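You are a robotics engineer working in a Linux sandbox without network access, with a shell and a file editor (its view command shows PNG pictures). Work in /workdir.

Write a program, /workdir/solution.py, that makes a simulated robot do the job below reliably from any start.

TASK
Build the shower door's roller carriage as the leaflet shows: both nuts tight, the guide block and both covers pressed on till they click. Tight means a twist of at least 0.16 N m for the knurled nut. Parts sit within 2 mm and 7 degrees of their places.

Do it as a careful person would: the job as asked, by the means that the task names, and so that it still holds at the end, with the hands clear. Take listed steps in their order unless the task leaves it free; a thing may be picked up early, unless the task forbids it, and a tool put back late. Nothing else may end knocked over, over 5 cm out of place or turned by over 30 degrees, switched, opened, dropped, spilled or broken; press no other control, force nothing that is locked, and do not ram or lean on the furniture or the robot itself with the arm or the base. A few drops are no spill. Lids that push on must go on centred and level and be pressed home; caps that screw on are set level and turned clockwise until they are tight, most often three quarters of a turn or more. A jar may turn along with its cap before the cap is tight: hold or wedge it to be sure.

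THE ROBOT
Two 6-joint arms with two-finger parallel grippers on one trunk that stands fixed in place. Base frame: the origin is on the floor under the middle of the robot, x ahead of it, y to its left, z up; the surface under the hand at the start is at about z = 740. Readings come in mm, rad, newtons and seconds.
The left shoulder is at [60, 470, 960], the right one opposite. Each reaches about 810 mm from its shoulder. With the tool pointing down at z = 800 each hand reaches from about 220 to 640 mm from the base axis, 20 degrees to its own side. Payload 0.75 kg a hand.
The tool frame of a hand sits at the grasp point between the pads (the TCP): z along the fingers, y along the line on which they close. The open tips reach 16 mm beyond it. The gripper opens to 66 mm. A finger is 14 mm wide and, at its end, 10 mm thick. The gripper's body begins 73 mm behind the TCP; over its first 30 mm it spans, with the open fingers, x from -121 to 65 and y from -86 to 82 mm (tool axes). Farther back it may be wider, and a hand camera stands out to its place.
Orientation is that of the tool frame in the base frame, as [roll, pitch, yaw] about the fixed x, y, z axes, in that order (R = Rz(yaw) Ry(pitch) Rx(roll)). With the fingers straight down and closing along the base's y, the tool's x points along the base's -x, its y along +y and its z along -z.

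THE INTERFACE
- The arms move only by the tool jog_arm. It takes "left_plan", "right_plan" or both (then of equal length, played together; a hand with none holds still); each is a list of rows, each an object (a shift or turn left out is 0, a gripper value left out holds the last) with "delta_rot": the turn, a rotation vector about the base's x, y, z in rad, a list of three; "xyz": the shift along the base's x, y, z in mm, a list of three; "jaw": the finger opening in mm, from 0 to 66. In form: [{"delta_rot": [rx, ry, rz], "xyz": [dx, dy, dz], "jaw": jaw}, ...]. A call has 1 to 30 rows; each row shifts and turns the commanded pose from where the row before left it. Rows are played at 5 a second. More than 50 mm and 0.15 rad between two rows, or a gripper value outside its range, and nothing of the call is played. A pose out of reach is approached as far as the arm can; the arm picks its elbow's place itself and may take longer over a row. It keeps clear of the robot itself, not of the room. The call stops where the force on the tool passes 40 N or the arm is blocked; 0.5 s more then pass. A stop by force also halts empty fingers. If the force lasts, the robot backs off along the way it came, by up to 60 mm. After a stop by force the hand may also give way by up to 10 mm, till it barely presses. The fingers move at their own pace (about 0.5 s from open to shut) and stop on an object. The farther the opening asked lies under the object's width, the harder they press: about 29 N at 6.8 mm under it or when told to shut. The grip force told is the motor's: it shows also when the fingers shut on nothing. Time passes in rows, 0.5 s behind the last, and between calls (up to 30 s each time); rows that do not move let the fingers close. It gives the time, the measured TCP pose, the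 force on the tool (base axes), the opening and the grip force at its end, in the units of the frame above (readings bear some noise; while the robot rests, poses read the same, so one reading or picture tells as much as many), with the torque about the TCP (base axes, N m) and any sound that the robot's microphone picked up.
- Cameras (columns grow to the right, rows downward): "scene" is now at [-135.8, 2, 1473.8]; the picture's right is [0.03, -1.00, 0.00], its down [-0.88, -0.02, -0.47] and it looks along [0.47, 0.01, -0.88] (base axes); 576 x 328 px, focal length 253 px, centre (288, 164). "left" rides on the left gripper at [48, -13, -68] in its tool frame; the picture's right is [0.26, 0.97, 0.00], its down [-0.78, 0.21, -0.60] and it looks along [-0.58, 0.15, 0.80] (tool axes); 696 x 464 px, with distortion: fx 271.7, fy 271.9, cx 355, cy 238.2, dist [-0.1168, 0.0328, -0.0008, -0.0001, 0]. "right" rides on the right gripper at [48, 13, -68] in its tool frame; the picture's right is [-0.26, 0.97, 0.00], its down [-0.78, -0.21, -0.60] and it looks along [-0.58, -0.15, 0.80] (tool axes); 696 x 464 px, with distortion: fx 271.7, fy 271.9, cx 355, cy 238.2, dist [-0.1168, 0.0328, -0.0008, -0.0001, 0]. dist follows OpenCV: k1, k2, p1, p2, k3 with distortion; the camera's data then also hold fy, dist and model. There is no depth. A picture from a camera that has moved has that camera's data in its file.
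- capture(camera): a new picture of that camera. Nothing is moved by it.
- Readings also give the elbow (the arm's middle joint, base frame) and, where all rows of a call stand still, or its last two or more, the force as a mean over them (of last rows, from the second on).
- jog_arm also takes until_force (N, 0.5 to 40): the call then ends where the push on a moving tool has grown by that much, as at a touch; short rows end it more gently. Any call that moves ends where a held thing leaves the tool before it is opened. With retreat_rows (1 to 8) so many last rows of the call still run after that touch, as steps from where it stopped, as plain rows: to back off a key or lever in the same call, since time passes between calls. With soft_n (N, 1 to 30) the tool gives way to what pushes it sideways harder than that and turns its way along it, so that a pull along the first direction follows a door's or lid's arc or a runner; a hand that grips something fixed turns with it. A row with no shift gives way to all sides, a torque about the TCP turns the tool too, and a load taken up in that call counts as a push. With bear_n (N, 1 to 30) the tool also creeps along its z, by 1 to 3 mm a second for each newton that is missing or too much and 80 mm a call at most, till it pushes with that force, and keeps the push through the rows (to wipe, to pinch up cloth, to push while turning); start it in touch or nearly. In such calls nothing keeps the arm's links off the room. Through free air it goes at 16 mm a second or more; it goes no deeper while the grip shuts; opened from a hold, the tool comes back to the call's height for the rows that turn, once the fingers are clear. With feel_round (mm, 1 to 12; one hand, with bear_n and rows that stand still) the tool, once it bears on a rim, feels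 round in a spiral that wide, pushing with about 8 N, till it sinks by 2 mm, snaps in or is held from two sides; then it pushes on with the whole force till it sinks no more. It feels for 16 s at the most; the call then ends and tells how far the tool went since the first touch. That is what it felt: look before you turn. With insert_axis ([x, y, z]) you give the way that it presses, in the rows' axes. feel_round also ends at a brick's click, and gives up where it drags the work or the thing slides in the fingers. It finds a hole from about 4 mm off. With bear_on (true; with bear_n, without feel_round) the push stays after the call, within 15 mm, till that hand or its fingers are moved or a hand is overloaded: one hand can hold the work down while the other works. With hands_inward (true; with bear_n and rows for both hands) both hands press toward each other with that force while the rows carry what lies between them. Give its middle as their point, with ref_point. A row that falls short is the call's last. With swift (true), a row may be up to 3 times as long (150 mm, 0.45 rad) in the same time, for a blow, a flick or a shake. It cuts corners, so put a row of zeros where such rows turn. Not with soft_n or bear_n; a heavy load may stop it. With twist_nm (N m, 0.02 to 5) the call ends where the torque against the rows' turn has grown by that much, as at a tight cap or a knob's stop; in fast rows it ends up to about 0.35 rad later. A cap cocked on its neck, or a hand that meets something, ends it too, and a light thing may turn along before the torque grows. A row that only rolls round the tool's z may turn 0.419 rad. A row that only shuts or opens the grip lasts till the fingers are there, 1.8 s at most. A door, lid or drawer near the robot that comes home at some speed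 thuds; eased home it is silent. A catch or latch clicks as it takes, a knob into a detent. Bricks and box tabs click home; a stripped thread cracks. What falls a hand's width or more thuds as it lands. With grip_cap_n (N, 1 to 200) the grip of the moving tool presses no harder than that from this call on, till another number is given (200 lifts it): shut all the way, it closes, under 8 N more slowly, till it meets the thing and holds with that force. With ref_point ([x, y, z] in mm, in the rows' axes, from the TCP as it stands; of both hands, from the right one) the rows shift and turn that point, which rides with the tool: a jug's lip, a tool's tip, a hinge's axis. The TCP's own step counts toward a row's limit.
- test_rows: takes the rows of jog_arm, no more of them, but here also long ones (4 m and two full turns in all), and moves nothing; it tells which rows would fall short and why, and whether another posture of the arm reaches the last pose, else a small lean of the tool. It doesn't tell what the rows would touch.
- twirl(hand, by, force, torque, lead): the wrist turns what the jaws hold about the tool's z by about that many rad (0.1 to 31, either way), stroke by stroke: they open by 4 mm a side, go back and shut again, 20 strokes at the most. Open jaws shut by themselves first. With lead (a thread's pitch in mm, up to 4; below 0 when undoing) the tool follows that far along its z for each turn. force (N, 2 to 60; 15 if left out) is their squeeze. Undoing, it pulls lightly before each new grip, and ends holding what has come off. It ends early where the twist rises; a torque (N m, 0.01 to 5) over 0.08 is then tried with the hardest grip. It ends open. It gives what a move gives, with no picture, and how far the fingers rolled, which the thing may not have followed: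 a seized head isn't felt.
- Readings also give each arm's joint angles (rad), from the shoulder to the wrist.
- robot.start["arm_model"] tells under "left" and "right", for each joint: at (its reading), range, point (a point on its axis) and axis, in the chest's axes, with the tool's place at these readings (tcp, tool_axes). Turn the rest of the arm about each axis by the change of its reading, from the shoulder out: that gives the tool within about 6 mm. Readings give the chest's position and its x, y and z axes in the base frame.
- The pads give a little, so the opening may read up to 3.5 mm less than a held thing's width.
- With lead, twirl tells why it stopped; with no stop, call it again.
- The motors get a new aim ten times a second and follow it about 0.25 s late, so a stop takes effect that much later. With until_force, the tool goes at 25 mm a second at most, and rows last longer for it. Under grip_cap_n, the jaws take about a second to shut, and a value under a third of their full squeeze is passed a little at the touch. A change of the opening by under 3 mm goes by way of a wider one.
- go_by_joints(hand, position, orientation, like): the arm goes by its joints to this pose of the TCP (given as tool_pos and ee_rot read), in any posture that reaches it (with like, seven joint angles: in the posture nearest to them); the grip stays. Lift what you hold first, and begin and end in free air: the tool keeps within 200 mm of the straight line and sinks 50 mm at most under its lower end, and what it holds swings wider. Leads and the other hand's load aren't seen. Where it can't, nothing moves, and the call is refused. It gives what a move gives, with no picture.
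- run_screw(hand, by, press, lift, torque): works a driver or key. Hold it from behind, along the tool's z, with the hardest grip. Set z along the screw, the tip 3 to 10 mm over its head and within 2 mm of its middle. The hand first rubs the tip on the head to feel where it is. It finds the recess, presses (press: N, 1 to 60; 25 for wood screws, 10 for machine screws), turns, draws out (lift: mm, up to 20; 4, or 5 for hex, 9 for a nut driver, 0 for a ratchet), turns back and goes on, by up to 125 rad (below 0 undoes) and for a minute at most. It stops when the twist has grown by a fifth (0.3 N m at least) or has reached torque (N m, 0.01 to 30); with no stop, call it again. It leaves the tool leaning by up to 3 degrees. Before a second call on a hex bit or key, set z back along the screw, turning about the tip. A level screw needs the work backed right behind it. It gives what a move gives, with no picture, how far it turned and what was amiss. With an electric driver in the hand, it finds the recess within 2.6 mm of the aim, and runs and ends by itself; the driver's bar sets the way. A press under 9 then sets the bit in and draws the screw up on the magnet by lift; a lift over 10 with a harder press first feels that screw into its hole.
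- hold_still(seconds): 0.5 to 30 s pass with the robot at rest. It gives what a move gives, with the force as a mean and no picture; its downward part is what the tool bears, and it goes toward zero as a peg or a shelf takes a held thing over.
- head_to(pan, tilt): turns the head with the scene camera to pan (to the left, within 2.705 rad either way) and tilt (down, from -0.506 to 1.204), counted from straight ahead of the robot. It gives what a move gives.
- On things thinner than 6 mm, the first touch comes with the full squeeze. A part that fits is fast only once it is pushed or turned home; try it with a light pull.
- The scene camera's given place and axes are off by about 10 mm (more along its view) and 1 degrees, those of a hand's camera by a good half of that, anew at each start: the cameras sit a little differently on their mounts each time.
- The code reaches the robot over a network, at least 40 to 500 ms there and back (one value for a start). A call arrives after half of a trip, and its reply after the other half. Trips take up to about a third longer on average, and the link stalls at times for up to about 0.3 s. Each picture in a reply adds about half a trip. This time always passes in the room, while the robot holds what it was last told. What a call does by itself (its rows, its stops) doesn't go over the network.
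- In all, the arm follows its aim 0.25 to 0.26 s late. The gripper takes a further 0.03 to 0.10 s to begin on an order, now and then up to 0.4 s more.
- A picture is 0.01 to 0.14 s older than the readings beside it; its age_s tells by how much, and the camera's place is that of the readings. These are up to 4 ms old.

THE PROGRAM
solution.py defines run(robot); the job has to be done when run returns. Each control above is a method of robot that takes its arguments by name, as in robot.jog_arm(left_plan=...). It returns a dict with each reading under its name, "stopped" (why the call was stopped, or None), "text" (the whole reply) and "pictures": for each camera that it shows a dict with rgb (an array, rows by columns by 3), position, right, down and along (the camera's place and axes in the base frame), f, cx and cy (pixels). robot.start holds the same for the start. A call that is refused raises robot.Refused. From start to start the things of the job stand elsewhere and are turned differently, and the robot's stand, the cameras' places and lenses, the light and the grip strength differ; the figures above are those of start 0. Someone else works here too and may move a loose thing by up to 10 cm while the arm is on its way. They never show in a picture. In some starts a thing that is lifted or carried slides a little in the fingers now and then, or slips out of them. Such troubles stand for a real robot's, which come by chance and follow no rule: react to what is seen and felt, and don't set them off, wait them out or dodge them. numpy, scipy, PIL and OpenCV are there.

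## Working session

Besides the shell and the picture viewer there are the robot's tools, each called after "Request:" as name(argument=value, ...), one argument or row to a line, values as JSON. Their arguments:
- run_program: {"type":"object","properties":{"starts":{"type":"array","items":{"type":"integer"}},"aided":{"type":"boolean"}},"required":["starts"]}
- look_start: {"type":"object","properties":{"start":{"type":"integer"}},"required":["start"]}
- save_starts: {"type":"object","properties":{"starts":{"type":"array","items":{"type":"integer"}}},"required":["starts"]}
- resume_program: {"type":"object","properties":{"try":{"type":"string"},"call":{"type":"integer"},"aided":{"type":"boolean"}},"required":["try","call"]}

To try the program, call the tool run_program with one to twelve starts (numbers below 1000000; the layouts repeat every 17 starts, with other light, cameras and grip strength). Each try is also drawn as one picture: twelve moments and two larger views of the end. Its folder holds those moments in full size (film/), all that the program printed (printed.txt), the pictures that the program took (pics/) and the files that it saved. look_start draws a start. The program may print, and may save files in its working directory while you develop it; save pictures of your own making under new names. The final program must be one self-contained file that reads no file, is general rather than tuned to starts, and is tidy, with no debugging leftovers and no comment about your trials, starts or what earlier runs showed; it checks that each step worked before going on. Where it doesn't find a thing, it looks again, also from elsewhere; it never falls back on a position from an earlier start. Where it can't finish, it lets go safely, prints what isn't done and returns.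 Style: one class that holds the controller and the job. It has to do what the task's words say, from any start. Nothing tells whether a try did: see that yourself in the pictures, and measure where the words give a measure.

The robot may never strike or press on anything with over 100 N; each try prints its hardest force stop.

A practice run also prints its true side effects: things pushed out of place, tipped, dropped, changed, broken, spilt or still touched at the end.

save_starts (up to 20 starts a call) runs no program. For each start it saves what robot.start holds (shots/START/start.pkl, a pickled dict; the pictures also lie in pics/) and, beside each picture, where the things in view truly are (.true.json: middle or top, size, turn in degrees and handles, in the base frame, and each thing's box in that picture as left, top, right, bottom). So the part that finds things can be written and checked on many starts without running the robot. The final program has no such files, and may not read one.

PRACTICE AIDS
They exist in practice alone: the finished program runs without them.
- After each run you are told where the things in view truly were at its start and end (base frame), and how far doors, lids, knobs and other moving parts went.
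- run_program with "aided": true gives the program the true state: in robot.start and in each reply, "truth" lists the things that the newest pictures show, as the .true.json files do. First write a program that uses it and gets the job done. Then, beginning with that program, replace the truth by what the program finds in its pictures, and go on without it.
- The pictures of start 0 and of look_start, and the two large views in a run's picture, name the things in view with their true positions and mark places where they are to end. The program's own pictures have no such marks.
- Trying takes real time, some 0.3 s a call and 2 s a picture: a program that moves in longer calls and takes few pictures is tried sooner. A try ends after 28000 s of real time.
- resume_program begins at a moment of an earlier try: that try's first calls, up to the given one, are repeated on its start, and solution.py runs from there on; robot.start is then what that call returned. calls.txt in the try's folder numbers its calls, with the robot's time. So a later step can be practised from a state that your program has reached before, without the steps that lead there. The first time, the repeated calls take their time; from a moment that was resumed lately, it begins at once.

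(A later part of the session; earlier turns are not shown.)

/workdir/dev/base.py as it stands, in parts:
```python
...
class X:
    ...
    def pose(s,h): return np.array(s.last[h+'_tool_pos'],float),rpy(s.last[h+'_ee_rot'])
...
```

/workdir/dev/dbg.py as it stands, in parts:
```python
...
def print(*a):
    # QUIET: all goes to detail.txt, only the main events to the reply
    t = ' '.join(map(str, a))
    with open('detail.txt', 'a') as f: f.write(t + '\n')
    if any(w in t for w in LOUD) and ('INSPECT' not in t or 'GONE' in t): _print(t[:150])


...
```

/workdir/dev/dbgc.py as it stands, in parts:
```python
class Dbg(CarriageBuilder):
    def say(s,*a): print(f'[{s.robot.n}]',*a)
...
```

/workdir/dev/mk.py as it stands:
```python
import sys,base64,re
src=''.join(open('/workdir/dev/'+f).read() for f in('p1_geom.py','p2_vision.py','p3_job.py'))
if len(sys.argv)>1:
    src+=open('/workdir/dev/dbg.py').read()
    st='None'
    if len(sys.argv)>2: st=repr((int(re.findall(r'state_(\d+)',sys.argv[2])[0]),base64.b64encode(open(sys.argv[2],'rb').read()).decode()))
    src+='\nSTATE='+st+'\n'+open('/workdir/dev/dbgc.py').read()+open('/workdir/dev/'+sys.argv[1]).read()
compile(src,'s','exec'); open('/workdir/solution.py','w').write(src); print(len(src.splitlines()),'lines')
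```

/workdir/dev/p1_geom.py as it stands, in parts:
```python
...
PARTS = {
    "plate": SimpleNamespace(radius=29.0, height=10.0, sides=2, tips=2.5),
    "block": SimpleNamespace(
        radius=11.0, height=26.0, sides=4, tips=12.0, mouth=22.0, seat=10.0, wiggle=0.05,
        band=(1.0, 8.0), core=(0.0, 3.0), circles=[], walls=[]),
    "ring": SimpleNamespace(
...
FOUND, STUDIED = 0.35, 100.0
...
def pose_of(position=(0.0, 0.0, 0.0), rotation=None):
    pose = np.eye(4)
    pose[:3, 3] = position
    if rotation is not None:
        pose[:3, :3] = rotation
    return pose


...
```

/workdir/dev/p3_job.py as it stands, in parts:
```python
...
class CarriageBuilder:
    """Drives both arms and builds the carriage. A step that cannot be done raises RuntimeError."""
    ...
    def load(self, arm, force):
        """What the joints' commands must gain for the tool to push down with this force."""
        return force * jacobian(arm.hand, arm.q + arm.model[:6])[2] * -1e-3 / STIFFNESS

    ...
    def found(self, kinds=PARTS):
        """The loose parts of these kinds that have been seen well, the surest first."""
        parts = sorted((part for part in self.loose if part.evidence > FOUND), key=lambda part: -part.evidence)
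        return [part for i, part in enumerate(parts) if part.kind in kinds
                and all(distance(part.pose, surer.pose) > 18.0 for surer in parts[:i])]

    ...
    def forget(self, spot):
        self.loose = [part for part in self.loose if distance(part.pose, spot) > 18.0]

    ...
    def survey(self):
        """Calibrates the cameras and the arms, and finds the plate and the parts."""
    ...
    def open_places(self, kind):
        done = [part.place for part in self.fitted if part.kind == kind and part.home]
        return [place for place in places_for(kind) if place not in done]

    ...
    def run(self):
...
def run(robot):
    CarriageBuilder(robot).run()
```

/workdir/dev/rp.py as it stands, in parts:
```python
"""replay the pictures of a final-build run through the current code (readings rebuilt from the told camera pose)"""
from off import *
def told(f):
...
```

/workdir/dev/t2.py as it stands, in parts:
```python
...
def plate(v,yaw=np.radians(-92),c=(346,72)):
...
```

```bash
cd /workdir/dev; export OMP_NUM_THREADS=1; cat > t42.py <<'E'
from off import *
for phantom in (False,True):
    b=CarriageBuilder.__new__(CarriageBuilder); vars(b).update(pickle.load(open('/tmp/rp.pkl','rb')))
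    if phantom: b.loose.append(SimpleNamespace(kind='75-degree cover',place=None,pose=pose_of((352,107,741)),evidence=STUDIED))
    try:
        for kind in ('block','ring','ring'):
            while True:
                plan=b.plan_step(kind); b.forget(plan.grasp.part.pose); p=plan.put.part; print(phantom,kind,plan.grasp.arm.hand,p.place)
                if p.place: b.fitted.append(SimpleNamespace(kind=kind,place=p.place,foot=PARTS[kind].seat,home=True)); break
                p.evidence=1.; b.loose.append(p)
    except RuntimeError as e: print(phantom,e)
E
sed -i 's/^from off import \*/from rp import */' t42.py; python3 t42.py
cat > e16.py <<'E'
def main(b):
    b.survey()
    stage={0:'ring',1:'nut',2:'cover'}[int(round(b.plate.pose[1,3]>0))+int(b.plate.pose[1,3]>120)]
    for kind in ('cover','ring'): b.found([kind])[-1].evidence=0.2
    b.say('survey stage',stage); state={'done':False}; orig=b.plan_step
    def plan_step(kind):
        if kind==stage and len(b.open_places(kind))==1 and not state['done']:
            state['done']=True; raise RuntimeError('FAILED on purpose')
        return orig(kind)
    b.plan_step=plan_step; lo=b.look_over
    def look_over():
        lo(); b.say('RECOVERED',[(p.kind,*p.pose[:2,3].astype(int).tolist(),round(float(p.evidence),2)) for p in b.loose])
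    b.look_over=look_over
    b.run()
E
python3 mk.py e16.py
```

```text
False block right (0.0, -16.9)
False ring left (52.0, 0.0)
False ring right (-52.0, 0.0)
True block right (0.0, -16.9)
True ring right (-52.0, 0.0)
True no hand can bring a ring to its place
2191 lines
```

Request:
run_program(
  starts=[5116,5114,5106],
  aided=true,
)

```text
start 5116: the program ran to its end; ended at 114 s after 53 calls; force stops 0; side effects: none; picture: runs/040_start5116/film.png
truly, at the start (base frame, mm): carriage plate middle [343.0, 42.0, 768.0], turned 100.0 degrees; ball bearing middle [441.0, 204.0, 747.0], turned -10.0 degrees; grooved wheel middle [491.0, 36.0, 749.0], turned 171.0 degrees; spacer ring middle [341.0, -225.0, 745.0], turned 56.0 degrees; ball bearing middle [398.0, -189.0, 747.0], turned -164.0 degrees; grooved wheel middle [357.0, -107.0, 749.0], turned -69.0 degrees; knurled nut middle [285.0, -179.0, 747.0], turned 146.0 degrees; axle cover middle [245.0, 77.0, 750.0], turned 40.0 degrees; knurled nut middle [556.0, 232.0, 747.0], turned 168.0 degrees; axle cover middle [464.0, -44.0, 750.0], turned 94.0 degrees; guide block middle [510.0, -100.0, 753.0], turned -161.0 degrees; leaflet middle [707.0, -61.0, 873.0], turned -76.0 degrees
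truly, at the end (base frame, mm): carriage plate middle [343.0, 42.0, 768.0], turned 100.0 degrees; spacer ring middle [238.0, 181.0, 745.0], turned -12.0 degrees; ball bearing middle [441.0, 204.0, 747.0], turned -10.0 degrees; grooved wheel middle [491.0, 36.0, 749.0], turned 171.0 degrees; spacer ring middle [341.0, -225.0, 745.0], turned 56.0 degrees; ball bearing middle [398.0, -189.0, 747.0], turned -164.0 degrees; grooved wheel middle [357.0, -107.0, 749.0], turned -69.0 degrees; knurled nut middle [285.0, -179.0, 747.0], turned 146.0 degrees; axle cover middle [245.0, 77.0, 750.0], turned 40.0 degrees; knurled nut middle [556.0, 232.0, 747.0], turned 168.0 degrees; axle cover middle [464.0, -44.0, 750.0], turned 94.0 degrees; guide block middle [510.0, -100.0, 753.0], turned -161.0 degrees; leaflet middle [707.0, -61.0, 873.0], turned -76.0 degrees
[53] survey t 113.6 plate [348.62  37.87] 99.5 votes 8.39 leaflet [616. -92.] 14 [('nut', 564, 226, 1.7), ('cover', 251, 74, 1.0), ('ring', 245, 178, 
Traceback (most recent call last):
  File "solution.py", line 2086, in run
    main(b)
    ~~~~^^^
  File "solution.py", line 2180, in main
    stage={0:'ring',1:'nut',2:'cover'}[int(round(b.plate.pose[1,3]>0))+int(b.plate.pose[1,3]>120)]
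                                           ~~~~~^^^^^^^^^^^^^^^^^^^^^
TypeError: type numpy.bool doesn't define __round__ method
calls 53 cpu 38

start 5114: the program ran to its end; ended at 96 s after 53 calls; force stops 0; side effects: none; picture: runs/040_start5114/film.png
truly, at the start (base frame, mm): carriage plate middle [305.0, -88.0, 768.0], turned -171.0 degrees; spacer ring middle [238.0, 170.0, 745.0], turned -117.0 degrees; ball bearing middle [340.0, 212.0, 747.0], turned -77.0 degrees; grooved wheel middle [467.0, -81.0, 749.0], turned -107.0 degrees; spacer ring middle [270.0, 22.0, 745.0], turned -30.0 degrees; ball bearing middle [399.0, 145.0, 747.0], turned -99.0 degrees; grooved wheel middle [444.0, -338.0, 749.0], turned 158.0 degrees; knurled nut middle [351.0, -213.0, 747.0], turned 84.0 degrees; axle cover middle [327.0, 116.0, 750.0], turned -92.0 degrees; knurled nut middle [403.0, 241.0, 747.0], turned 145.0 degrees; axle cover middle [503.0, 69.0, 750.0], turned 56.0 degrees; guide block middle [471.0, -146.0, 753.0], turned -65.0 degrees; leaflet middle [667.0, -53.0, 873.0], turned -89.0 degrees
truly, at the end (base frame, mm): carriage plate middle [305.0, -88.0, 768.0], turned -171.0 degrees; spacer ring middle [238.0, 170.0, 745.0], turned -117.0 degrees; ball bearing middle [340.0, 212.0, 747.0], turned -77.0 degrees; grooved wheel middle [467.0, -81.0, 749.0], turned -107.0 degrees; spacer ring middle [270.0, 22.0, 745.0], turned -30.0 degrees; ball bearing middle [399.0, 145.0, 747.0], turned -99.0 degrees; grooved wheel middle [444.0, -338.0, 749.0], turned 158.0 degrees; knurled nut middle [351.0, -213.0, 747.0], turned 84.0 degrees; axle cover middle [327.0, 116.0, 750.0], turned -92.0 degrees; knurled nut middle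 [403.0, 241.0, 747.0], turned 145.0 degrees; axle cover middle [503.0, 69.0, 750.0], turned 56.0 degrees; guide block middle [471.0, -146.0, 753.0], turned -65.0 degrees; leaflet middle [667.0, -53.0, 873.0], turned -89.0 degrees
[53] survey t 96.1 plate [303.46 -88.49] -171.2 votes 9.69 leaflet [572. -52.] 0 [('ring', 234, 170, 0.8), ('nut', 399, 242, 1.3), ('bearing', 396, 14
Traceback (most recent call last):
  File "solution.py", line 2086, in run
    main(b)
    ~~~~^^^
  File "solution.py", line 2180, in main
    stage={0:'ring',1:'nut',2:'cover'}[int(round(b.plate.pose[1,3]>0))+int(b.plate.pose[1,3]>120)]
                                           ~~~~~^^^^^^^^^^^^^^^^^^^^^
TypeError: type numpy.bool doesn't define __round__ method
calls 53 cpu 36

start 5106: the program ran to its end; ended at 94 s after 53 calls; force stops 0; side effects: none; picture: runs/040_start5106/film.png
truly, at the start (base frame, mm): carriage plate middle [321.0, 155.0, 768.0], turned 107.0 degrees; spacer ring middle [497.0, 187.0, 745.0], turned 116.0 degrees; ball bearing middle [376.0, 286.0, 747.0], turned 96.0 degrees; grooved wheel middle [325.0, 393.0, 749.0], turned -158.0 degrees; spacer ring middle [369.0, -33.0, 745.0], turned 97.0 degrees; ball bearing middle [442.0, 240.0, 747.0], turned -30.0 degrees; grooved wheel middle [255.0, -78.0, 749.0], turned 170.0 degrees; knurled nut middle [500.0, -225.0, 747.0], turned 85.0 degrees; axle cover middle [564.0, 267.0, 750.0], turned -10.0 degrees; knurled nut middle [465.0, -67.0, 747.0], turned -82.0 degrees; axle cover middle [524.0, -2.0, 750.0], turned -123.0 degrees; guide block middle [322.0, -89.0, 753.0], turned 17.0 degrees; leaflet middle [690.0, -36.0, 873.0], turned -84.0 degrees
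truly, at the end (base frame, mm): carriage plate middle [321.0, 155.0, 768.0], turned 107.0 degrees; spacer ring middle [497.0, 187.0, 745.0], turned 116.0 degrees; ball bearing middle [376.0, 286.0, 747.0], turned 96.0 degrees; grooved wheel middle [325.0, 393.0, 749.0], turned -158.0 degrees; spacer ring middle [369.0, -33.0, 745.0], turned 97.0 degrees; ball bearing middle [442.0, 240.0, 747.0], turned -30.0 degrees; grooved wheel middle [255.0, -78.0, 749.0], turned 170.0 degrees; knurled nut middle [500.0, -225.0, 747.0], turned 85.0 degrees; axle cover middle [564.0, 267.0, 750.0], turned -10.0 degrees; knurled nut middle [465.0, -67.0, 747.0], turned -82.0 degrees; axle cover middle [524.0, -2.0, 750.0], turned -123.0 degrees; guide block middle [322.0, -89.0, 753.0], turned 17.0 degrees; leaflet middle [690.0, -36.0, 873.0], turned -84.0 degrees
[53] survey t 93.7 plate [317.83 156.72] 107.3 votes 8.89 leaflet [588. -48.] 5 [('wheel', 319, 393, 1.7), ('cover', 561, 270, 1.1), ('bearing', 372, 
Traceback (most recent call last):
  File "solution.py", line 2086, in run
    main(b)
    ~~~~^^^
  File "solution.py", line 2180, in main
    stage={0:'ring',1:'nut',2:'cover'}[int(round(b.plate.pose[1,3]>0))+int(b.plate.pose[1,3]>120)]
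                                           ~~~~~^^^^^^^^^^^^^^^^^^^^^
TypeError: type numpy.bool doesn't define __round__ method
calls 53 cpu 35
```

```bash
cd /workdir; cp dev/bak3/final_v5.py solution.py; for r in runs/040_*; do echo $r; grep -E "IDENTIFY|RECOVERED|FAILED|stray|built|Stopped" $r/detail.txt | cut -c1-330; done
```

```text
runs/040_start5106
runs/040_start5114
runs/040_start5116
```

```bash
cd /workdir/dev; sed -i 's/int(round(b.plate.pose\[1,3\]>0))/int(b.plate.pose[1,3]>0)/; s/{0:.ring.,1:.nut.,2:.cover.}/{0:"nut",1:"ring",2:"cover"}/' e16.py; cat e16.py | head -4; python3 mk.py e16.py
```

```text
def main(b):
    b.survey()
    stage={0:"nut",1:"ring",2:"cover"}[int(b.plate.pose[1,3]>0)+int(b.plate.pose[1,3]>120)]
    for kind in ('cover','ring'): b.found([kind])[-1].evidence=0.2
2191 lines
```

Request:
run_program(
  starts=[5116,5114,5106],
  aided=true,
)

```text
start 5116: the program ran to its end; ended at 193 s after 67 calls; force stops 0; side effects: none; picture: runs/041_start5116/film.png
truly, at the start (base frame, mm): carriage plate middle [343.0, 42.0, 768.0], turned 100.0 degrees; ball bearing middle [441.0, 204.0, 747.0], turned -10.0 degrees; grooved wheel middle [491.0, 36.0, 749.0], turned 171.0 degrees; spacer ring middle [341.0, -225.0, 745.0], turned 56.0 degrees; ball bearing middle [398.0, -189.0, 747.0], turned -164.0 degrees; grooved wheel middle [357.0, -107.0, 749.0], turned -69.0 degrees; knurled nut middle [285.0, -179.0, 747.0], turned 146.0 degrees; axle cover middle [245.0, 77.0, 750.0], turned 40.0 degrees; knurled nut middle [556.0, 232.0, 747.0], turned 168.0 degrees; axle cover middle [464.0, -44.0, 750.0], turned 94.0 degrees; guide block middle [510.0, -100.0, 753.0], turned -161.0 degrees; leaflet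 middle [707.0, -61.0, 873.0], turned -76.0 degrees
truly, at the end (base frame, mm): carriage plate middle [343.0, 42.0, 768.0], turned 100.0 degrees; spacer ring middle [238.0, 181.0, 745.0], turned -12.0 degrees; ball bearing middle [441.0, 204.0, 747.0], turned -10.0 degrees; grooved wheel middle [491.0, 36.0, 749.0], turned 171.0 degrees; ball bearing middle [398.0, -189.0, 747.0], turned -164.0 degrees; grooved wheel middle [357.0, -107.0, 749.0], turned -69.0 degrees; knurled nut middle [285.0, -179.0, 747.0], turned 146.0 degrees; axle cover middle [245.0, 77.0, 750.0], turned 40.0 degrees; knurled nut middle [556.0, 232.0, 747.0], turned 168.0 degrees; axle cover middle [464.0, -44.0, 750.0], turned 94.0 degrees; guide block middle [510.0, -100.0, 753.0], turned -161.0 degrees; leaflet middle [707.0, -61.0, 873.0], turned -76.0 degrees
[53] survey t 117.2 plate [347.77  37.96] 99.5 votes 8.94 leaflet [616. -92.] 14 [('nut', 563, 226, 1.7), ('cover', 250, 74, 0.9), ('ring', 244, 178, 
[53] survey stage ring
Traceback (most recent call last):
  File "solution.py", line 2086, in run
    main(b)
    ~~~~^^^
  File "solution.py", line 2191, in main
    b.run()
    ~~~~~^^
  File "solution.py", line 2015, in run
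    self.build()
    ~~~~~~~~~~^^
  File "solution.py", line 2007, in build
    self.fit_parts()
    ~~~~~~~~~~~~~~^^
  File "solution.py", line 1991, in fit_parts
    self.advance(kind)
    ~~~~~~~~~~~~^^^^^^
  File "solution.py", line 2098, in advance
    checkpoint(s,f'==== {kind} t={s.reply["clock"]}'); super().advance(kind)
    ~~~~~~~~~~^^^^^^^^^^^^^^^^^^^^^^^^^^^^^^^^^^^^^^^
  File "solution.py", line 2062, in checkpoint
    pickle.dump(d, open(f'state_{b.robot.n}.pkl', 'wb')); print(f'[{b.robot.n}] checkpoint {label}')
    ~~~~~~~~~~~^^^^^^^^^^^^^^^^^^^^^^^^^^^^^^^^^^^^^^^^^
AttributeError: Can't get local object 'main.<locals>.plan_step'
calls 67 cpu 54

start 5114: the program ran to its end; ended at 203 s after 79 calls; force stops 0; side effects: none; picture: runs/041_start5114/film.png
truly, at the start (base frame, mm): carriage plate middle [305.0, -88.0, 768.0], turned -171.0 degrees; spacer ring middle [238.0, 170.0, 745.0], turned -117.0 degrees; ball bearing middle [340.0, 212.0, 747.0], turned -77.0 degrees; grooved wheel middle [467.0, -81.0, 749.0], turned -107.0 degrees; spacer ring middle [270.0, 22.0, 745.0], turned -30.0 degrees; ball bearing middle [399.0, 145.0, 747.0], turned -99.0 degrees; grooved wheel middle [444.0, -338.0, 749.0], turned 158.0 degrees; knurled nut middle [351.0, -213.0, 747.0], turned 84.0 degrees; axle cover middle [327.0, 116.0, 750.0], turned -92.0 degrees; knurled nut middle [403.0, 241.0, 747.0], turned 145.0 degrees; axle cover middle [503.0, 69.0, 750.0], turned 56.0 degrees; guide block middle [471.0, -146.0, 753.0], turned -65.0 degrees; leaflet middle [667.0, -53.0, 873.0], turned -89.0 degrees
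truly, at the end (base frame, mm): carriage plate middle [305.0, -88.0, 768.0], turned -171.0 degrees; spacer ring middle [238.0, 170.0, 745.0], turned -117.0 degrees; ball bearing middle [340.0, 212.0, 747.0], turned -77.0 degrees; grooved wheel middle [467.0, -81.0, 749.0], turned -107.0 degrees; spacer ring middle [270.0, 22.0, 745.0], turned -30.0 degrees; ball bearing middle [399.0, 145.0, 747.0], turned -99.0 degrees; grooved wheel middle [444.0, -338.0, 749.0], turned 158.0 degrees; knurled nut middle [351.0, -213.0, 747.0], turned 84.0 degrees; axle cover middle [408.0, 71.0, 750.0], turned -93.0 degrees; knurled nut middle [403.0, 241.0, 747.0], turned 145.0 degrees; axle cover middle [503.0, 69.0, 750.0], turned 56.0 degrees; guide block middle [471.0, -146.0, 753.0], turned -65.0 degrees; leaflet middle [667.0, -53.0, 873.0], turned -89.0 degrees
[53] survey t 98.2 plate [302.93 -88.41] -171.2 votes 9.83 leaflet [572. -52.] 0 [('ring', 233, 170, 0.8), ('cover', 323, 116, 0.9), ('nut', 398, 242,
[53] survey stage nut
Traceback (most recent call last):
  File "solution.py", line 2086, in run
    main(b)
    ~~~~^^^
  File "solution.py", line 2191, in main
    b.run()
    ~~~~~^^
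  File "solution.py", line 2015, in run
    self.build()
    ~~~~~~~~~~^^
  File "solution.py", line 2007, in build
    self.fit_parts()
    ~~~~~~~~~~~~~~^^
  File "solution.py", line 1991, in fit_parts
    self.advance(kind)
    ~~~~~~~~~~~~^^^^^^
  File "solution.py", line 2098, in advance
    checkpoint(s,f'==== {kind} t={s.reply["clock"]}'); super().advance(kind)
    ~~~~~~~~~~^^^^^^^^^^^^^^^^^^^^^^^^^^^^^^^^^^^^^^^
  File "solution.py", line 2062, in checkpoint
    pickle.dump(d, open(f'state_{b.robot.n}.pkl', 'wb')); print(f'[{b.robot.n}] checkpoint {label}')
    ~~~~~~~~~~~^^^^^^^^^^^^^^^^^^^^^^^^^^^^^^^^^^^^^^^^^
AttributeError: Can't get local object 'main.<locals>.plan_step'
calls 79 cpu 63

start 5106: the program ran to its end; ended at 169 s after 67 calls; force stops 0; side effects: none; picture: runs/041_start5106/film.png
truly, at the start (base frame, mm): carriage plate middle [321.0, 155.0, 768.0], turned 107.0 degrees; spacer ring middle [497.0, 187.0, 745.0], turned 116.0 degrees; ball bearing middle [376.0, 286.0, 747.0], turned 96.0 degrees; grooved wheel middle [325.0, 393.0, 749.0], turned -158.0 degrees; spacer ring middle [369.0, -33.0, 745.0], turned 97.0 degrees; ball bearing middle [442.0, 240.0, 747.0], turned -30.0 degrees; grooved wheel middle [255.0, -78.0, 749.0], turned 170.0 degrees; knurled nut middle [500.0, -225.0, 747.0], turned 85.0 degrees; axle cover middle [564.0, 267.0, 750.0], turned -10.0 degrees; knurled nut middle [465.0, -67.0, 747.0], turned -82.0 degrees; axle cover middle [524.0, -2.0, 750.0], turned -123.0 degrees; guide block middle [322.0, -89.0, 753.0], turned 17.0 degrees; leaflet middle [690.0, -36.0, 873.0], turned -84.0 degrees
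truly, at the end (base frame, mm): carriage plate middle [321.0, 155.0, 768.0], turned 107.0 degrees; ball bearing middle [376.0, 286.0, 747.0], turned 96.0 degrees; grooved wheel middle [325.0, 393.0, 749.0], turned -158.0 degrees; spacer ring middle [369.0, -33.0, 745.0], turned 97.0 degrees; ball bearing middle [442.0, 240.0, 747.0], turned -30.0 degrees; grooved wheel middle [255.0, -78.0, 749.0], turned 170.0 degrees; knurled nut middle [500.0, -225.0, 747.0], turned 85.0 degrees; axle cover middle [564.0, 267.0, 750.0], turned -10.0 degrees; knurled nut middle [465.0, -67.0, 747.0], turned -82.0 degrees; axle cover middle [524.0, -2.0, 750.0], turned -123.0 degrees; guide block middle [322.0, -89.0, 753.0], turned 17.0 degrees; leaflet middle [690.0, -36.0, 873.0], turned -84.0 degrees
[53] survey t 96.2 plate [317.92 156.74] 107.3 votes 9.10 leaflet [588. -48.] 5 [('wheel', 319, 393, 1.7), ('cover', 561, 270, 1.0), ('bearing', 372, 
[53] survey stage cover
Traceback (most recent call last):
  File "solution.py", line 2086, in run
    main(b)
    ~~~~^^^
  File "solution.py", line 2191, in main
    b.run()
    ~~~~~^^
  File "solution.py", line 2015, in run
    self.build()
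    ~~~~~~~~~~^^
  File "solution.py", line 2007, in build
    self.fit_parts()
    ~~~~~~~~~~~~~~^^
  File "solution.py", line 1991, in fit_parts
    self.advance(kind)
    ~~~~~~~~~~~~^^^^^^
  File "solution.py", line 2098, in advance
    checkpoint(s,f'==== {kind} t={s.reply["clock"]}'); super().advance(kind)
    ~~~~~~~~~~^^^^^^^^^^^^^^^^^^^^^^^^^^^^^^^^^^^^^^^
  File "solution.py", line 2062, in checkpoint
    pickle.dump(d, open(f'state_{b.robot.n}.pkl', 'wb')); print(f'[{b.robot.n}] checkpoint {label}')
    ~~~~~~~~~~~^^^^^^^^^^^^^^^^^^^^^^^^^^^^^^^^^^^^^^^^^
AttributeError: Can't get local object 'main.<locals>.plan_step'
calls 67 cpu 54
```

```bash
cd /workdir; cp dev/bak3/final_v5.py solution.py; for r in runs/041_*; do echo $r; grep -E "IDENTIFY|RECOVERED|FAILED|stray|built|Stopped" $r/detail.txt | cut -c1-400; done
```

```text
runs/041_start5106
[60] IDENTIFY [367.27 -30.95 740.  ] ring m0.89 s99 | lying ring m0.41 s2 | block m0.25 s-31 | nut m0.23 s-37 [367.55 -30.96 740.  ] -0 truth [('spacer ring', [369.0, -33.0, 745.0], 0)]
[67] IDENTIFY [561.12 270.93 740.  ] cover m0.87 s91 | upturned cover m0.50 s16 | block m0.45 s13 | nut m0.41 s3 [560.85 270.36 740.  ] 0 truth [('axle cover', [564.0, 267.0, 750.0], 0)]
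runs/041_start5114
[60] IDENTIFY [233.89 170.44 740.  ] ring m0.91 s105 | lying ring m0.49 s18 | nut m0.34 s-14 | block m0.33 s-15 [233.62 170.67 740.  ] 0 truth [('spacer ring', [238.0, 170.0, 745.0], 0)]
[67] IDENTIFY [323.07 116.16 740.  ] upturned cover m0.00 s-59 | lying cover m0.00 s-74 | cover m0.00 s-77 | ring m0.00 s-82 [307.72 132.01 740.  ] 0 truth [('ball bearing', [399.0, 145.0, 747.0], 0)]
[79] IDENTIFY [404.37  68.38 740.  ] cover m0.88 s95 | block m0.49 s18 | upturned cover m0.42 s4 | ring m0.38 s-4 [405.25  71.82 740.  ] 0 truth [('axle cover', [408.0, 71.0, 750.0], 0)]
runs/041_start5116
[60] IDENTIFY [244.3  178.11 740.  ] ring m0.89 s98 | lying ring m0.42 s3 | block m0.29 s-20 | nut m0.29 s-24 [244.63 178.02 740.  ] 0 truth [('spacer ring', [238.0, 181.0, 745.0], 0)]
[67] IDENTIFY [468.59 -48.95 740.  ] cover m0.85 s87 | block m0.45 s13 | nut m0.46 s13 | ring m0.46 s11 [468.61 -48.76 740.  ] 0 truth [('axle cover', [464.0, -44.0, 750.0], 0)]
```

```bash
cd /workdir/dev; cat > e16.py <<'E'
ONCE={'done':False}
class Dbg(Dbg):
    def plan_step(s,kind):
        if kind==ONCE['stage'] and len(s.open_places(kind))==1 and not ONCE['done']:
            ONCE['done']=True; raise RuntimeError('FAILED on purpose')
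        return super().plan_step(kind)
    def look_over(s):
        super().look_over(); s.say('RECOVERED',[(p.kind,*p.pose[:2,3].astype(int).tolist(),round(float(p.evidence),2)) for p in s.loose])
def main(b):
    b.survey(); ONCE['stage']='cover' if b.plate.pose[1,3]>0 else 'nut'
    b.run()
E
python3 mk.py e16.py
```

```text
2188 lines
```

Request:
run_program(
  starts=[5114,5106],
  aided=true,
)

```text
start 5114: the program ran to its end; ended at 1171 s after 595 calls; force stops 0; side effects: none; picture: runs/042_start5114/film.png
truly, at the start (base frame, mm): carriage plate middle [305.0, -88.0, 768.0], turned -171.0 degrees; spacer ring middle [238.0, 170.0, 745.0], turned -117.0 degrees; ball bearing middle [340.0, 212.0, 747.0], turned -77.0 degrees; grooved wheel middle [467.0, -81.0, 749.0], turned -107.0 degrees; spacer ring middle [270.0, 22.0, 745.0], turned -30.0 degrees; ball bearing middle [399.0, 145.0, 747.0], turned -99.0 degrees; grooved wheel middle [444.0, -338.0, 749.0], turned 158.0 degrees; knurled nut middle [351.0, -213.0, 747.0], turned 84.0 degrees; axle cover middle [327.0, 116.0, 750.0], turned -92.0 degrees; knurled nut middle [403.0, 241.0, 747.0], turned 145.0 degrees; axle cover middle [503.0, 69.0, 750.0], turned 56.0 degrees; guide block middle [471.0, -146.0, 753.0], turned -65.0 degrees; leaflet middle [667.0, -53.0, 873.0], turned -89.0 degrees
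truly, at the end (base frame, mm): carriage plate middle [305.0, -95.0, 768.0], turned -171.0 degrees; grooved wheel middle [254.0, -105.0, 768.0], turned -118.0 degrees; grooved wheel middle [356.0, -88.0, 768.0], turned -84.0 degrees; axle cover middle [356.0, -88.0, 789.0], turned -85.0 degrees; axle cover middle [253.0, -105.0, 789.0], turned 24.0 degrees; guide block middle [302.0, -80.0, 763.0], turned 99.0 degrees
[53] survey t 97.8 plate [303.36 -88.04] -171.2 votes 9.79 leaflet [572. -52.] 0 [('ring', 233, 170, 0.9), ('cover', 323, 116, 0.8), ('nut', 398, 242,
At 728 s: FAILED on purpose, so the table is looked over again.
[395] RECOVERED [('nut', 398, 242, 0.95), ('cover', 500, 70, 1.0), ('cover', 323, 116, 0.74)]
The carriage is built. The block and covers clicked; the nuts took 0.46 and 0.38 N m.
calls 595 cpu 126

start 5106: the program ran to its end; ended at 1236 s after 681 calls; force stops 0; side effects: none; picture: runs/042_start5106/film.png
truly, at the start (base frame, mm): carriage plate middle [321.0, 155.0, 768.0], turned 107.0 degrees; spacer ring middle [497.0, 187.0, 745.0], turned 116.0 degrees; ball bearing middle [376.0, 286.0, 747.0], turned 96.0 degrees; grooved wheel middle [325.0, 393.0, 749.0], turned -158.0 degrees; spacer ring middle [369.0, -33.0, 745.0], turned 97.0 degrees; ball bearing middle [442.0, 240.0, 747.0], turned -30.0 degrees; grooved wheel middle [255.0, -78.0, 749.0], turned 170.0 degrees; knurled nut middle [500.0, -225.0, 747.0], turned 85.0 degrees; axle cover middle [564.0, 267.0, 750.0], turned -10.0 degrees; knurled nut middle [465.0, -67.0, 747.0], turned -82.0 degrees; axle cover middle [524.0, -2.0, 750.0], turned -123.0 degrees; guide block middle [322.0, -89.0, 753.0], turned 17.0 degrees; leaflet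 middle [690.0, -36.0, 873.0], turned -84.0 degrees
truly, at the end (base frame, mm): carriage plate middle [314.0, 165.0, 768.0], turned 104.0 degrees; grooved wheel middle [301.0, 215.0, 768.0], turned -154.0 degrees; grooved wheel middle [325.0, 115.0, 768.0], turned 11.0 degrees; axle cover middle [300.0, 215.0, 789.0], turned -20.0 degrees; axle cover middle [326.0, 114.0, 789.0], turned -131.0 degrees; guide block middle [329.0, 169.0, 763.0], turned -76.0 degrees
[53] survey t 94.0 plate [317.97 156.68] 107.3 votes 8.99 leaflet [588. -48.] 5 [('wheel', 319, 393, 1.7), ('cover', 561, 270, 1.0), ('bearing', 372, 
At 1127 s: FAILED on purpose, so the table is looked over again.
[644] RECOVERED [('cover', 522, 0, 1.44)]
The carriage is built. The block and covers clicked; the nuts took 0.30 and 0.47 N m.
calls 681 cpu 123
```

```bash
cd /workdir; cp dev/bak3/final_v5.py solution.py; for r in runs/042_*; do echo $r; grep -E "IDENTIFY|RECOVERED|FAILED|stray|built|Stopped" $r/detail.txt | cut -c1-400; done
```

```text
runs/042_start5106
At 1127 s: FAILED on purpose, so the table is looked over again.
[644] RECOVERED [('cover', 522, 0, 1.44)]
The carriage is built. The block and covers clicked; the nuts took 0.30 and 0.47 N m.
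runs/042_start5114
At 728 s: FAILED on purpose, so the table is looked over again.
[395] RECOVERED [('nut', 398, 242, 0.95), ('cover', 500, 70, 1.0), ('cover', 323, 116, 0.74)]
The carriage is built. The block and covers clicked; the nuts took 0.46 and 0.38 N m.
```

```bash
uptime; cd /workdir/dev; export OMP_NUM_THREADS=1; python3 mk.py; python3 lint.py | head -2; cp ../solution.py bak3/final_v6.py; diff bak3/final_v5.py ../solution.py; grep -c -i -E "dbg|pickle|truth" ../solution.py
```

```text
 07:57:53 up 15:25,  0 users,  load average: 0.00, 0.01, 0.04
2028 lines
lines 2028 long []
unused ['__init__']
7c7
< from itertools import islice, product
---
> from itertools import chain, islice, product
1214a1215,1219
>     def glimpsed(self, kind):
>         """The spots where a part of this kind has been seen, but not well; the likeliest first."""
>         return [part.pose for part in sorted(self.loose, key=lambda part: -part.evidence)
>                 if part.kind == kind and 0.0 < part.evidence <= FOUND and self.in_the_open(part.pose, 0.0)]
> 
1243,1244c1248,1249
<         if 0.28 < best(fits).match < 0.65:
<             fits += [fit for fit in fit_leanings(views, kind, spot) if fit.match > 0.55]
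---
>         if kind in self.dropped and 0.28 < best(fits).match < 0.65:
>             fits += [fit for fit in fit_leanings(views, kind, spot) if fit.match > 0.55 and fit.score > 50.0]
1260c1265
<         views, spots, tried = self.search_views(), iter(()), []
---
>         views, spots, tried = self.search_views(), iter(self.glimpsed(kind)), []
1274c1279
<                 spots = self.strays(view, kind)
---
>                 spots = chain(self.glimpsed(kind), self.strays(view, kind))
1979,1980c1984,1985
<     def build(self):
<         self.survey()
---
>     def fit_parts(self):
>         """Finds the parts that are still loose, and fits them in the leaflet's order."""
1982c1987
<             self.search_parts(kind, len(places_for(kind)))
---
>             self.search_parts(kind, len(places_for(kind)) - sum(part.kind == kind for part in self.fitted))
1988a1994,2011
> 
>     def look_over(self):
>         """Sets down what the hands hold, and lists the loose parts afresh."""
>         for arm in self.arms:
>             self.empty_hand(arm)
>         self.loose, self.plate_way = [], []
>         for arm in self.arms:
>             for view in self.sweep(arm, SURVEY):
>                 self.note_parts(view)
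> 
>     def build(self):
>         self.survey()
>         try:
>             self.fit_parts()
>         except RuntimeError as trouble:
>             self.notify(f"{trouble}, so the table is looked over again")
>             self.look_over()
>             self.fit_parts()
0
```

Request:
run_program(
  starts=[6816,6808,6805,6810,6813],
)

```text
start 6816: the program ran to its end; ended at 1003 s after 509 calls; force stops 0; side effects: none; picture: runs/043_start6816/film.png
truly, at the start (base frame, mm): carriage plate middle [343.0, 42.0, 768.0], turned 100.0 degrees; ball bearing middle [441.0, 204.0, 747.0], turned -10.0 degrees; grooved wheel middle [491.0, 36.0, 749.0], turned 171.0 degrees; spacer ring middle [341.0, -225.0, 745.0], turned 56.0 degrees; ball bearing middle [398.0, -189.0, 747.0], turned -164.0 degrees; grooved wheel middle [357.0, -107.0, 749.0], turned -69.0 degrees; knurled nut middle [285.0, -179.0, 747.0], turned 146.0 degrees; axle cover middle [245.0, 77.0, 750.0], turned 40.0 degrees; knurled nut middle [556.0, 232.0, 747.0], turned 168.0 degrees; axle cover middle [464.0, -44.0, 750.0], turned 94.0 degrees; guide block middle [510.0, -100.0, 753.0], turned -161.0 degrees; leaflet middle [707.0, -61.0, 873.0], turned -76.0 degrees
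truly, at the end (base frame, mm): carriage plate middle [340.0, 40.0, 768.0], turned 96.0 degrees; grooved wheel middle [334.0, 92.0, 768.0], turned 175.0 degrees; grooved wheel middle [345.0, -13.0, 768.0], turned -11.0 degrees; knurled nut middle [345.0, -12.0, 781.0], turned 133.0 degrees; axle cover middle [334.0, 92.0, 789.0], turned -174.0 degrees; axle cover middle [345.0, -12.0, 789.0], turned 91.0 degrees; guide block middle [356.0, 42.0, 763.0], turned 96.0 degrees
The carriage is built. The block and covers clicked; the nuts took 0.38 and 0.41 N m.

start 6808: the program ran to its end; ended at 1498 s after 648 calls; force stops 0; side effects: none; picture: runs/043_start6808/film.png
truly, at the start (base frame, mm): carriage plate middle [475.0, 91.0, 768.0], turned 177.0 degrees; spacer ring middle [592.0, 189.0, 745.0], turned 155.0 degrees; ball bearing middle [417.0, -68.0, 747.0], turned -8.0 degrees; grooved wheel middle [505.0, 192.0, 749.0], turned 109.0 degrees; spacer ring middle [420.0, -6.0, 745.0], turned 168.0 degrees; ball bearing middle [540.0, -273.0, 747.0], turned 120.0 degrees; grooved wheel middle [443.0, -186.0, 749.0], turned 110.0 degrees; knurled nut middle [481.0, -56.0, 747.0], turned 50.0 degrees; axle cover middle [646.0, 126.0, 750.0], turned 21.0 degrees; knurled nut middle [330.0, 8.0, 747.0], turned -66.0 degrees; axle cover middle [339.0, 199.0, 750.0], turned -95.0 degrees; guide block middle [570.0, -90.0, 753.0], turned -176.0 degrees
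truly, at the end (base frame, mm): carriage plate middle [432.0, 130.0, 768.0], turned -178.0 degrees; grooved wheel middle [380.0, 127.0, 768.0], turned 115.0 degrees; grooved wheel middle [484.0, 131.0, 768.0], turned 43.0 degrees; axle cover middle [380.0, 127.0, 789.0], turned -41.0 degrees; axle cover middle [484.0, 130.0, 789.0], turned -105.0 degrees; guide block middle [431.0, 146.0, 763.0], turned -179.0 degrees
At 1084 s: a nut is not where it was.
The carriage is built. The block and covers clicked; the nuts took 0.41 and 0.41 N m.

start 6805: the program ran to its end; ended at 1282 s after 638 calls; force stops 0; side effects: none; picture: runs/043_start6805/film.png
truly, at the start (base frame, mm): carriage plate middle [462.0, 74.0, 768.0], turned -86.0 degrees; spacer ring middle [473.0, 356.0, 745.0], turned 9.0 degrees; ball bearing middle [365.0, 189.0, 747.0], turned 88.0 degrees; grooved wheel middle [601.0, 191.0, 749.0], turned -62.0 degrees; spacer ring middle [572.0, 100.0, 745.0], turned -95.0 degrees; ball bearing middle [433.0, -74.0, 747.0], turned -105.0 degrees; grooved wheel middle [540.0, -207.0, 749.0], turned 93.0 degrees; knurled nut middle [502.0, -267.0, 747.0], turned -179.0 degrees; axle cover middle [429.0, 284.0, 750.0], turned -143.0 degrees; knurled nut middle [359.0, 128.0, 747.0], turned -149.0 degrees; axle cover middle [543.0, -59.0, 750.0], turned 2.0 degrees; guide block middle [638.0, -134.0, 753.0], turned -173.0 degrees
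truly, at the end (base frame, mm): carriage plate middle [420.0, 101.0, 768.0], turned -87.0 degrees; grooved wheel middle [420.0, 153.0, 768.0], turned -56.0 degrees; grooved wheel middle [424.0, 50.0, 768.0], turned 77.0 degrees; axle cover middle [424.0, 49.0, 789.0], turned -135.0 degrees; axle cover middle [419.0, 153.0, 789.0], turned -23.0 degrees; guide block middle [404.0, 101.0, 763.0], turned -88.0 degrees
The carriage is built. The block and covers clicked; the nuts took 0.43 and 0.47 N m.

start 6810: the program ran to its end; ended at 1152 s after 565 calls; force stops 0; side effects: none; picture: runs/043_start6810/film.png
truly, at the start (base frame, mm): carriage plate middle [256.0, 27.0, 768.0], turned -93.0 degrees; ball bearing middle [375.0, 271.0, 747.0], turned 97.0 degrees; grooved wheel middle [467.0, 292.0, 749.0], turned 96.0 degrees; spacer ring middle [380.0, -74.0, 745.0], turned 86.0 degrees; ball bearing middle [404.0, -128.0, 747.0], turned -154.0 degrees; grooved wheel middle [379.0, 130.0, 749.0], turned 27.0 degrees; knurled nut middle [467.0, -76.0, 747.0], turned 38.0 degrees; axle cover middle [449.0, -11.0, 750.0], turned 7.0 degrees; knurled nut middle [390.0, 17.0, 747.0], turned -147.0 degrees; axle cover middle [463.0, -212.0, 750.0], turned 82.0 degrees; guide block middle [277.0, -128.0, 753.0], turned -62.0 degrees; leaflet middle [669.0, -22.0, 873.0], turned -79.0 degrees
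truly, at the end (base frame, mm): carriage plate middle [252.0, 29.0, 768.0], turned -95.0 degrees; grooved wheel middle [258.0, 80.0, 768.0], turned 67.0 degrees; ball bearing middle [258.0, 81.0, 767.0], turned 61.0 degrees; grooved wheel middle [250.0, -23.0, 768.0], turned 76.0 degrees; knurled nut middle [258.0, 81.0, 781.0], turned -175.0 degrees; axle cover middle [258.0, 81.0, 789.0], turned -63.0 degrees; knurled nut middle [249.0, -23.0, 781.0], turned -133.0 degrees; axle cover middle [249.0, -23.0, 789.0], turned -169.0 degrees; guide block middle [236.0, 31.0, 763.0], turned -96.0 degrees
At 434 s: a wheel is not where it was.
The carriage is built. The block and covers clicked; the nuts took 0.47 and 0.37 N m.

start 6813: the program ran to its end; ended at 1118 s after 596 calls; force stops 0; side effects: none; picture: runs/043_start6813/film.png
truly, at the start (base frame, mm): carriage plate middle [414.0, 7.0, 768.0], turned -167.0 degrees; spacer ring middle [456.0, -87.0, 745.0], turned -58.0 degrees; ball bearing middle [423.0, 99.0, 747.0], turned 33.0 degrees; grooved wheel middle [548.0, 251.0, 749.0], turned 88.0 degrees; spacer ring middle [451.0, -226.0, 745.0], turned 95.0 degrees; ball bearing middle [523.0, 145.0, 747.0], turned 88.0 degrees; grooved wheel middle [613.0, -268.0, 749.0], turned -135.0 degrees; knurled nut middle [433.0, -280.0, 747.0], turned -123.0 degrees; axle cover middle [515.0, -103.0, 750.0], turned -84.0 degrees; knurled nut middle [497.0, -200.0, 747.0], turned 124.0 degrees; axle cover middle [351.0, -155.0, 750.0], turned 88.0 degrees; guide block middle [533.0, -370.0, 753.0], turned -87.0 degrees
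truly, at the end (base frame, mm): carriage plate middle [368.0, 27.0, 768.0], turned -156.0 degrees; grooved wheel middle [416.0, 47.0, 768.0], turned -166.0 degrees; grooved wheel middle [322.0, 5.0, 768.0], turned -177.0 degrees; axle cover middle [321.0, 5.0, 789.0], turned -46.0 degrees; axle cover middle [416.0, 48.0, 789.0], turned 71.0 degrees; guide block middle [362.0, 42.0, 763.0], turned -66.0 degrees
The carriage is built. The block and covers clicked; the nuts took 0.27 and 0.35 N m.
```

```bash
cd /workdir && cmp solution.py dev/bak3/final_v6.py && echo same && ls runs | tail -12
```

```text
same
040_start5114
040_start5116
041_start5106
041_start5114
041_start5116
042_start5106
042_start5114
043_start6805
043_start6808
043_start6810
043_start6813
043_start6816
```

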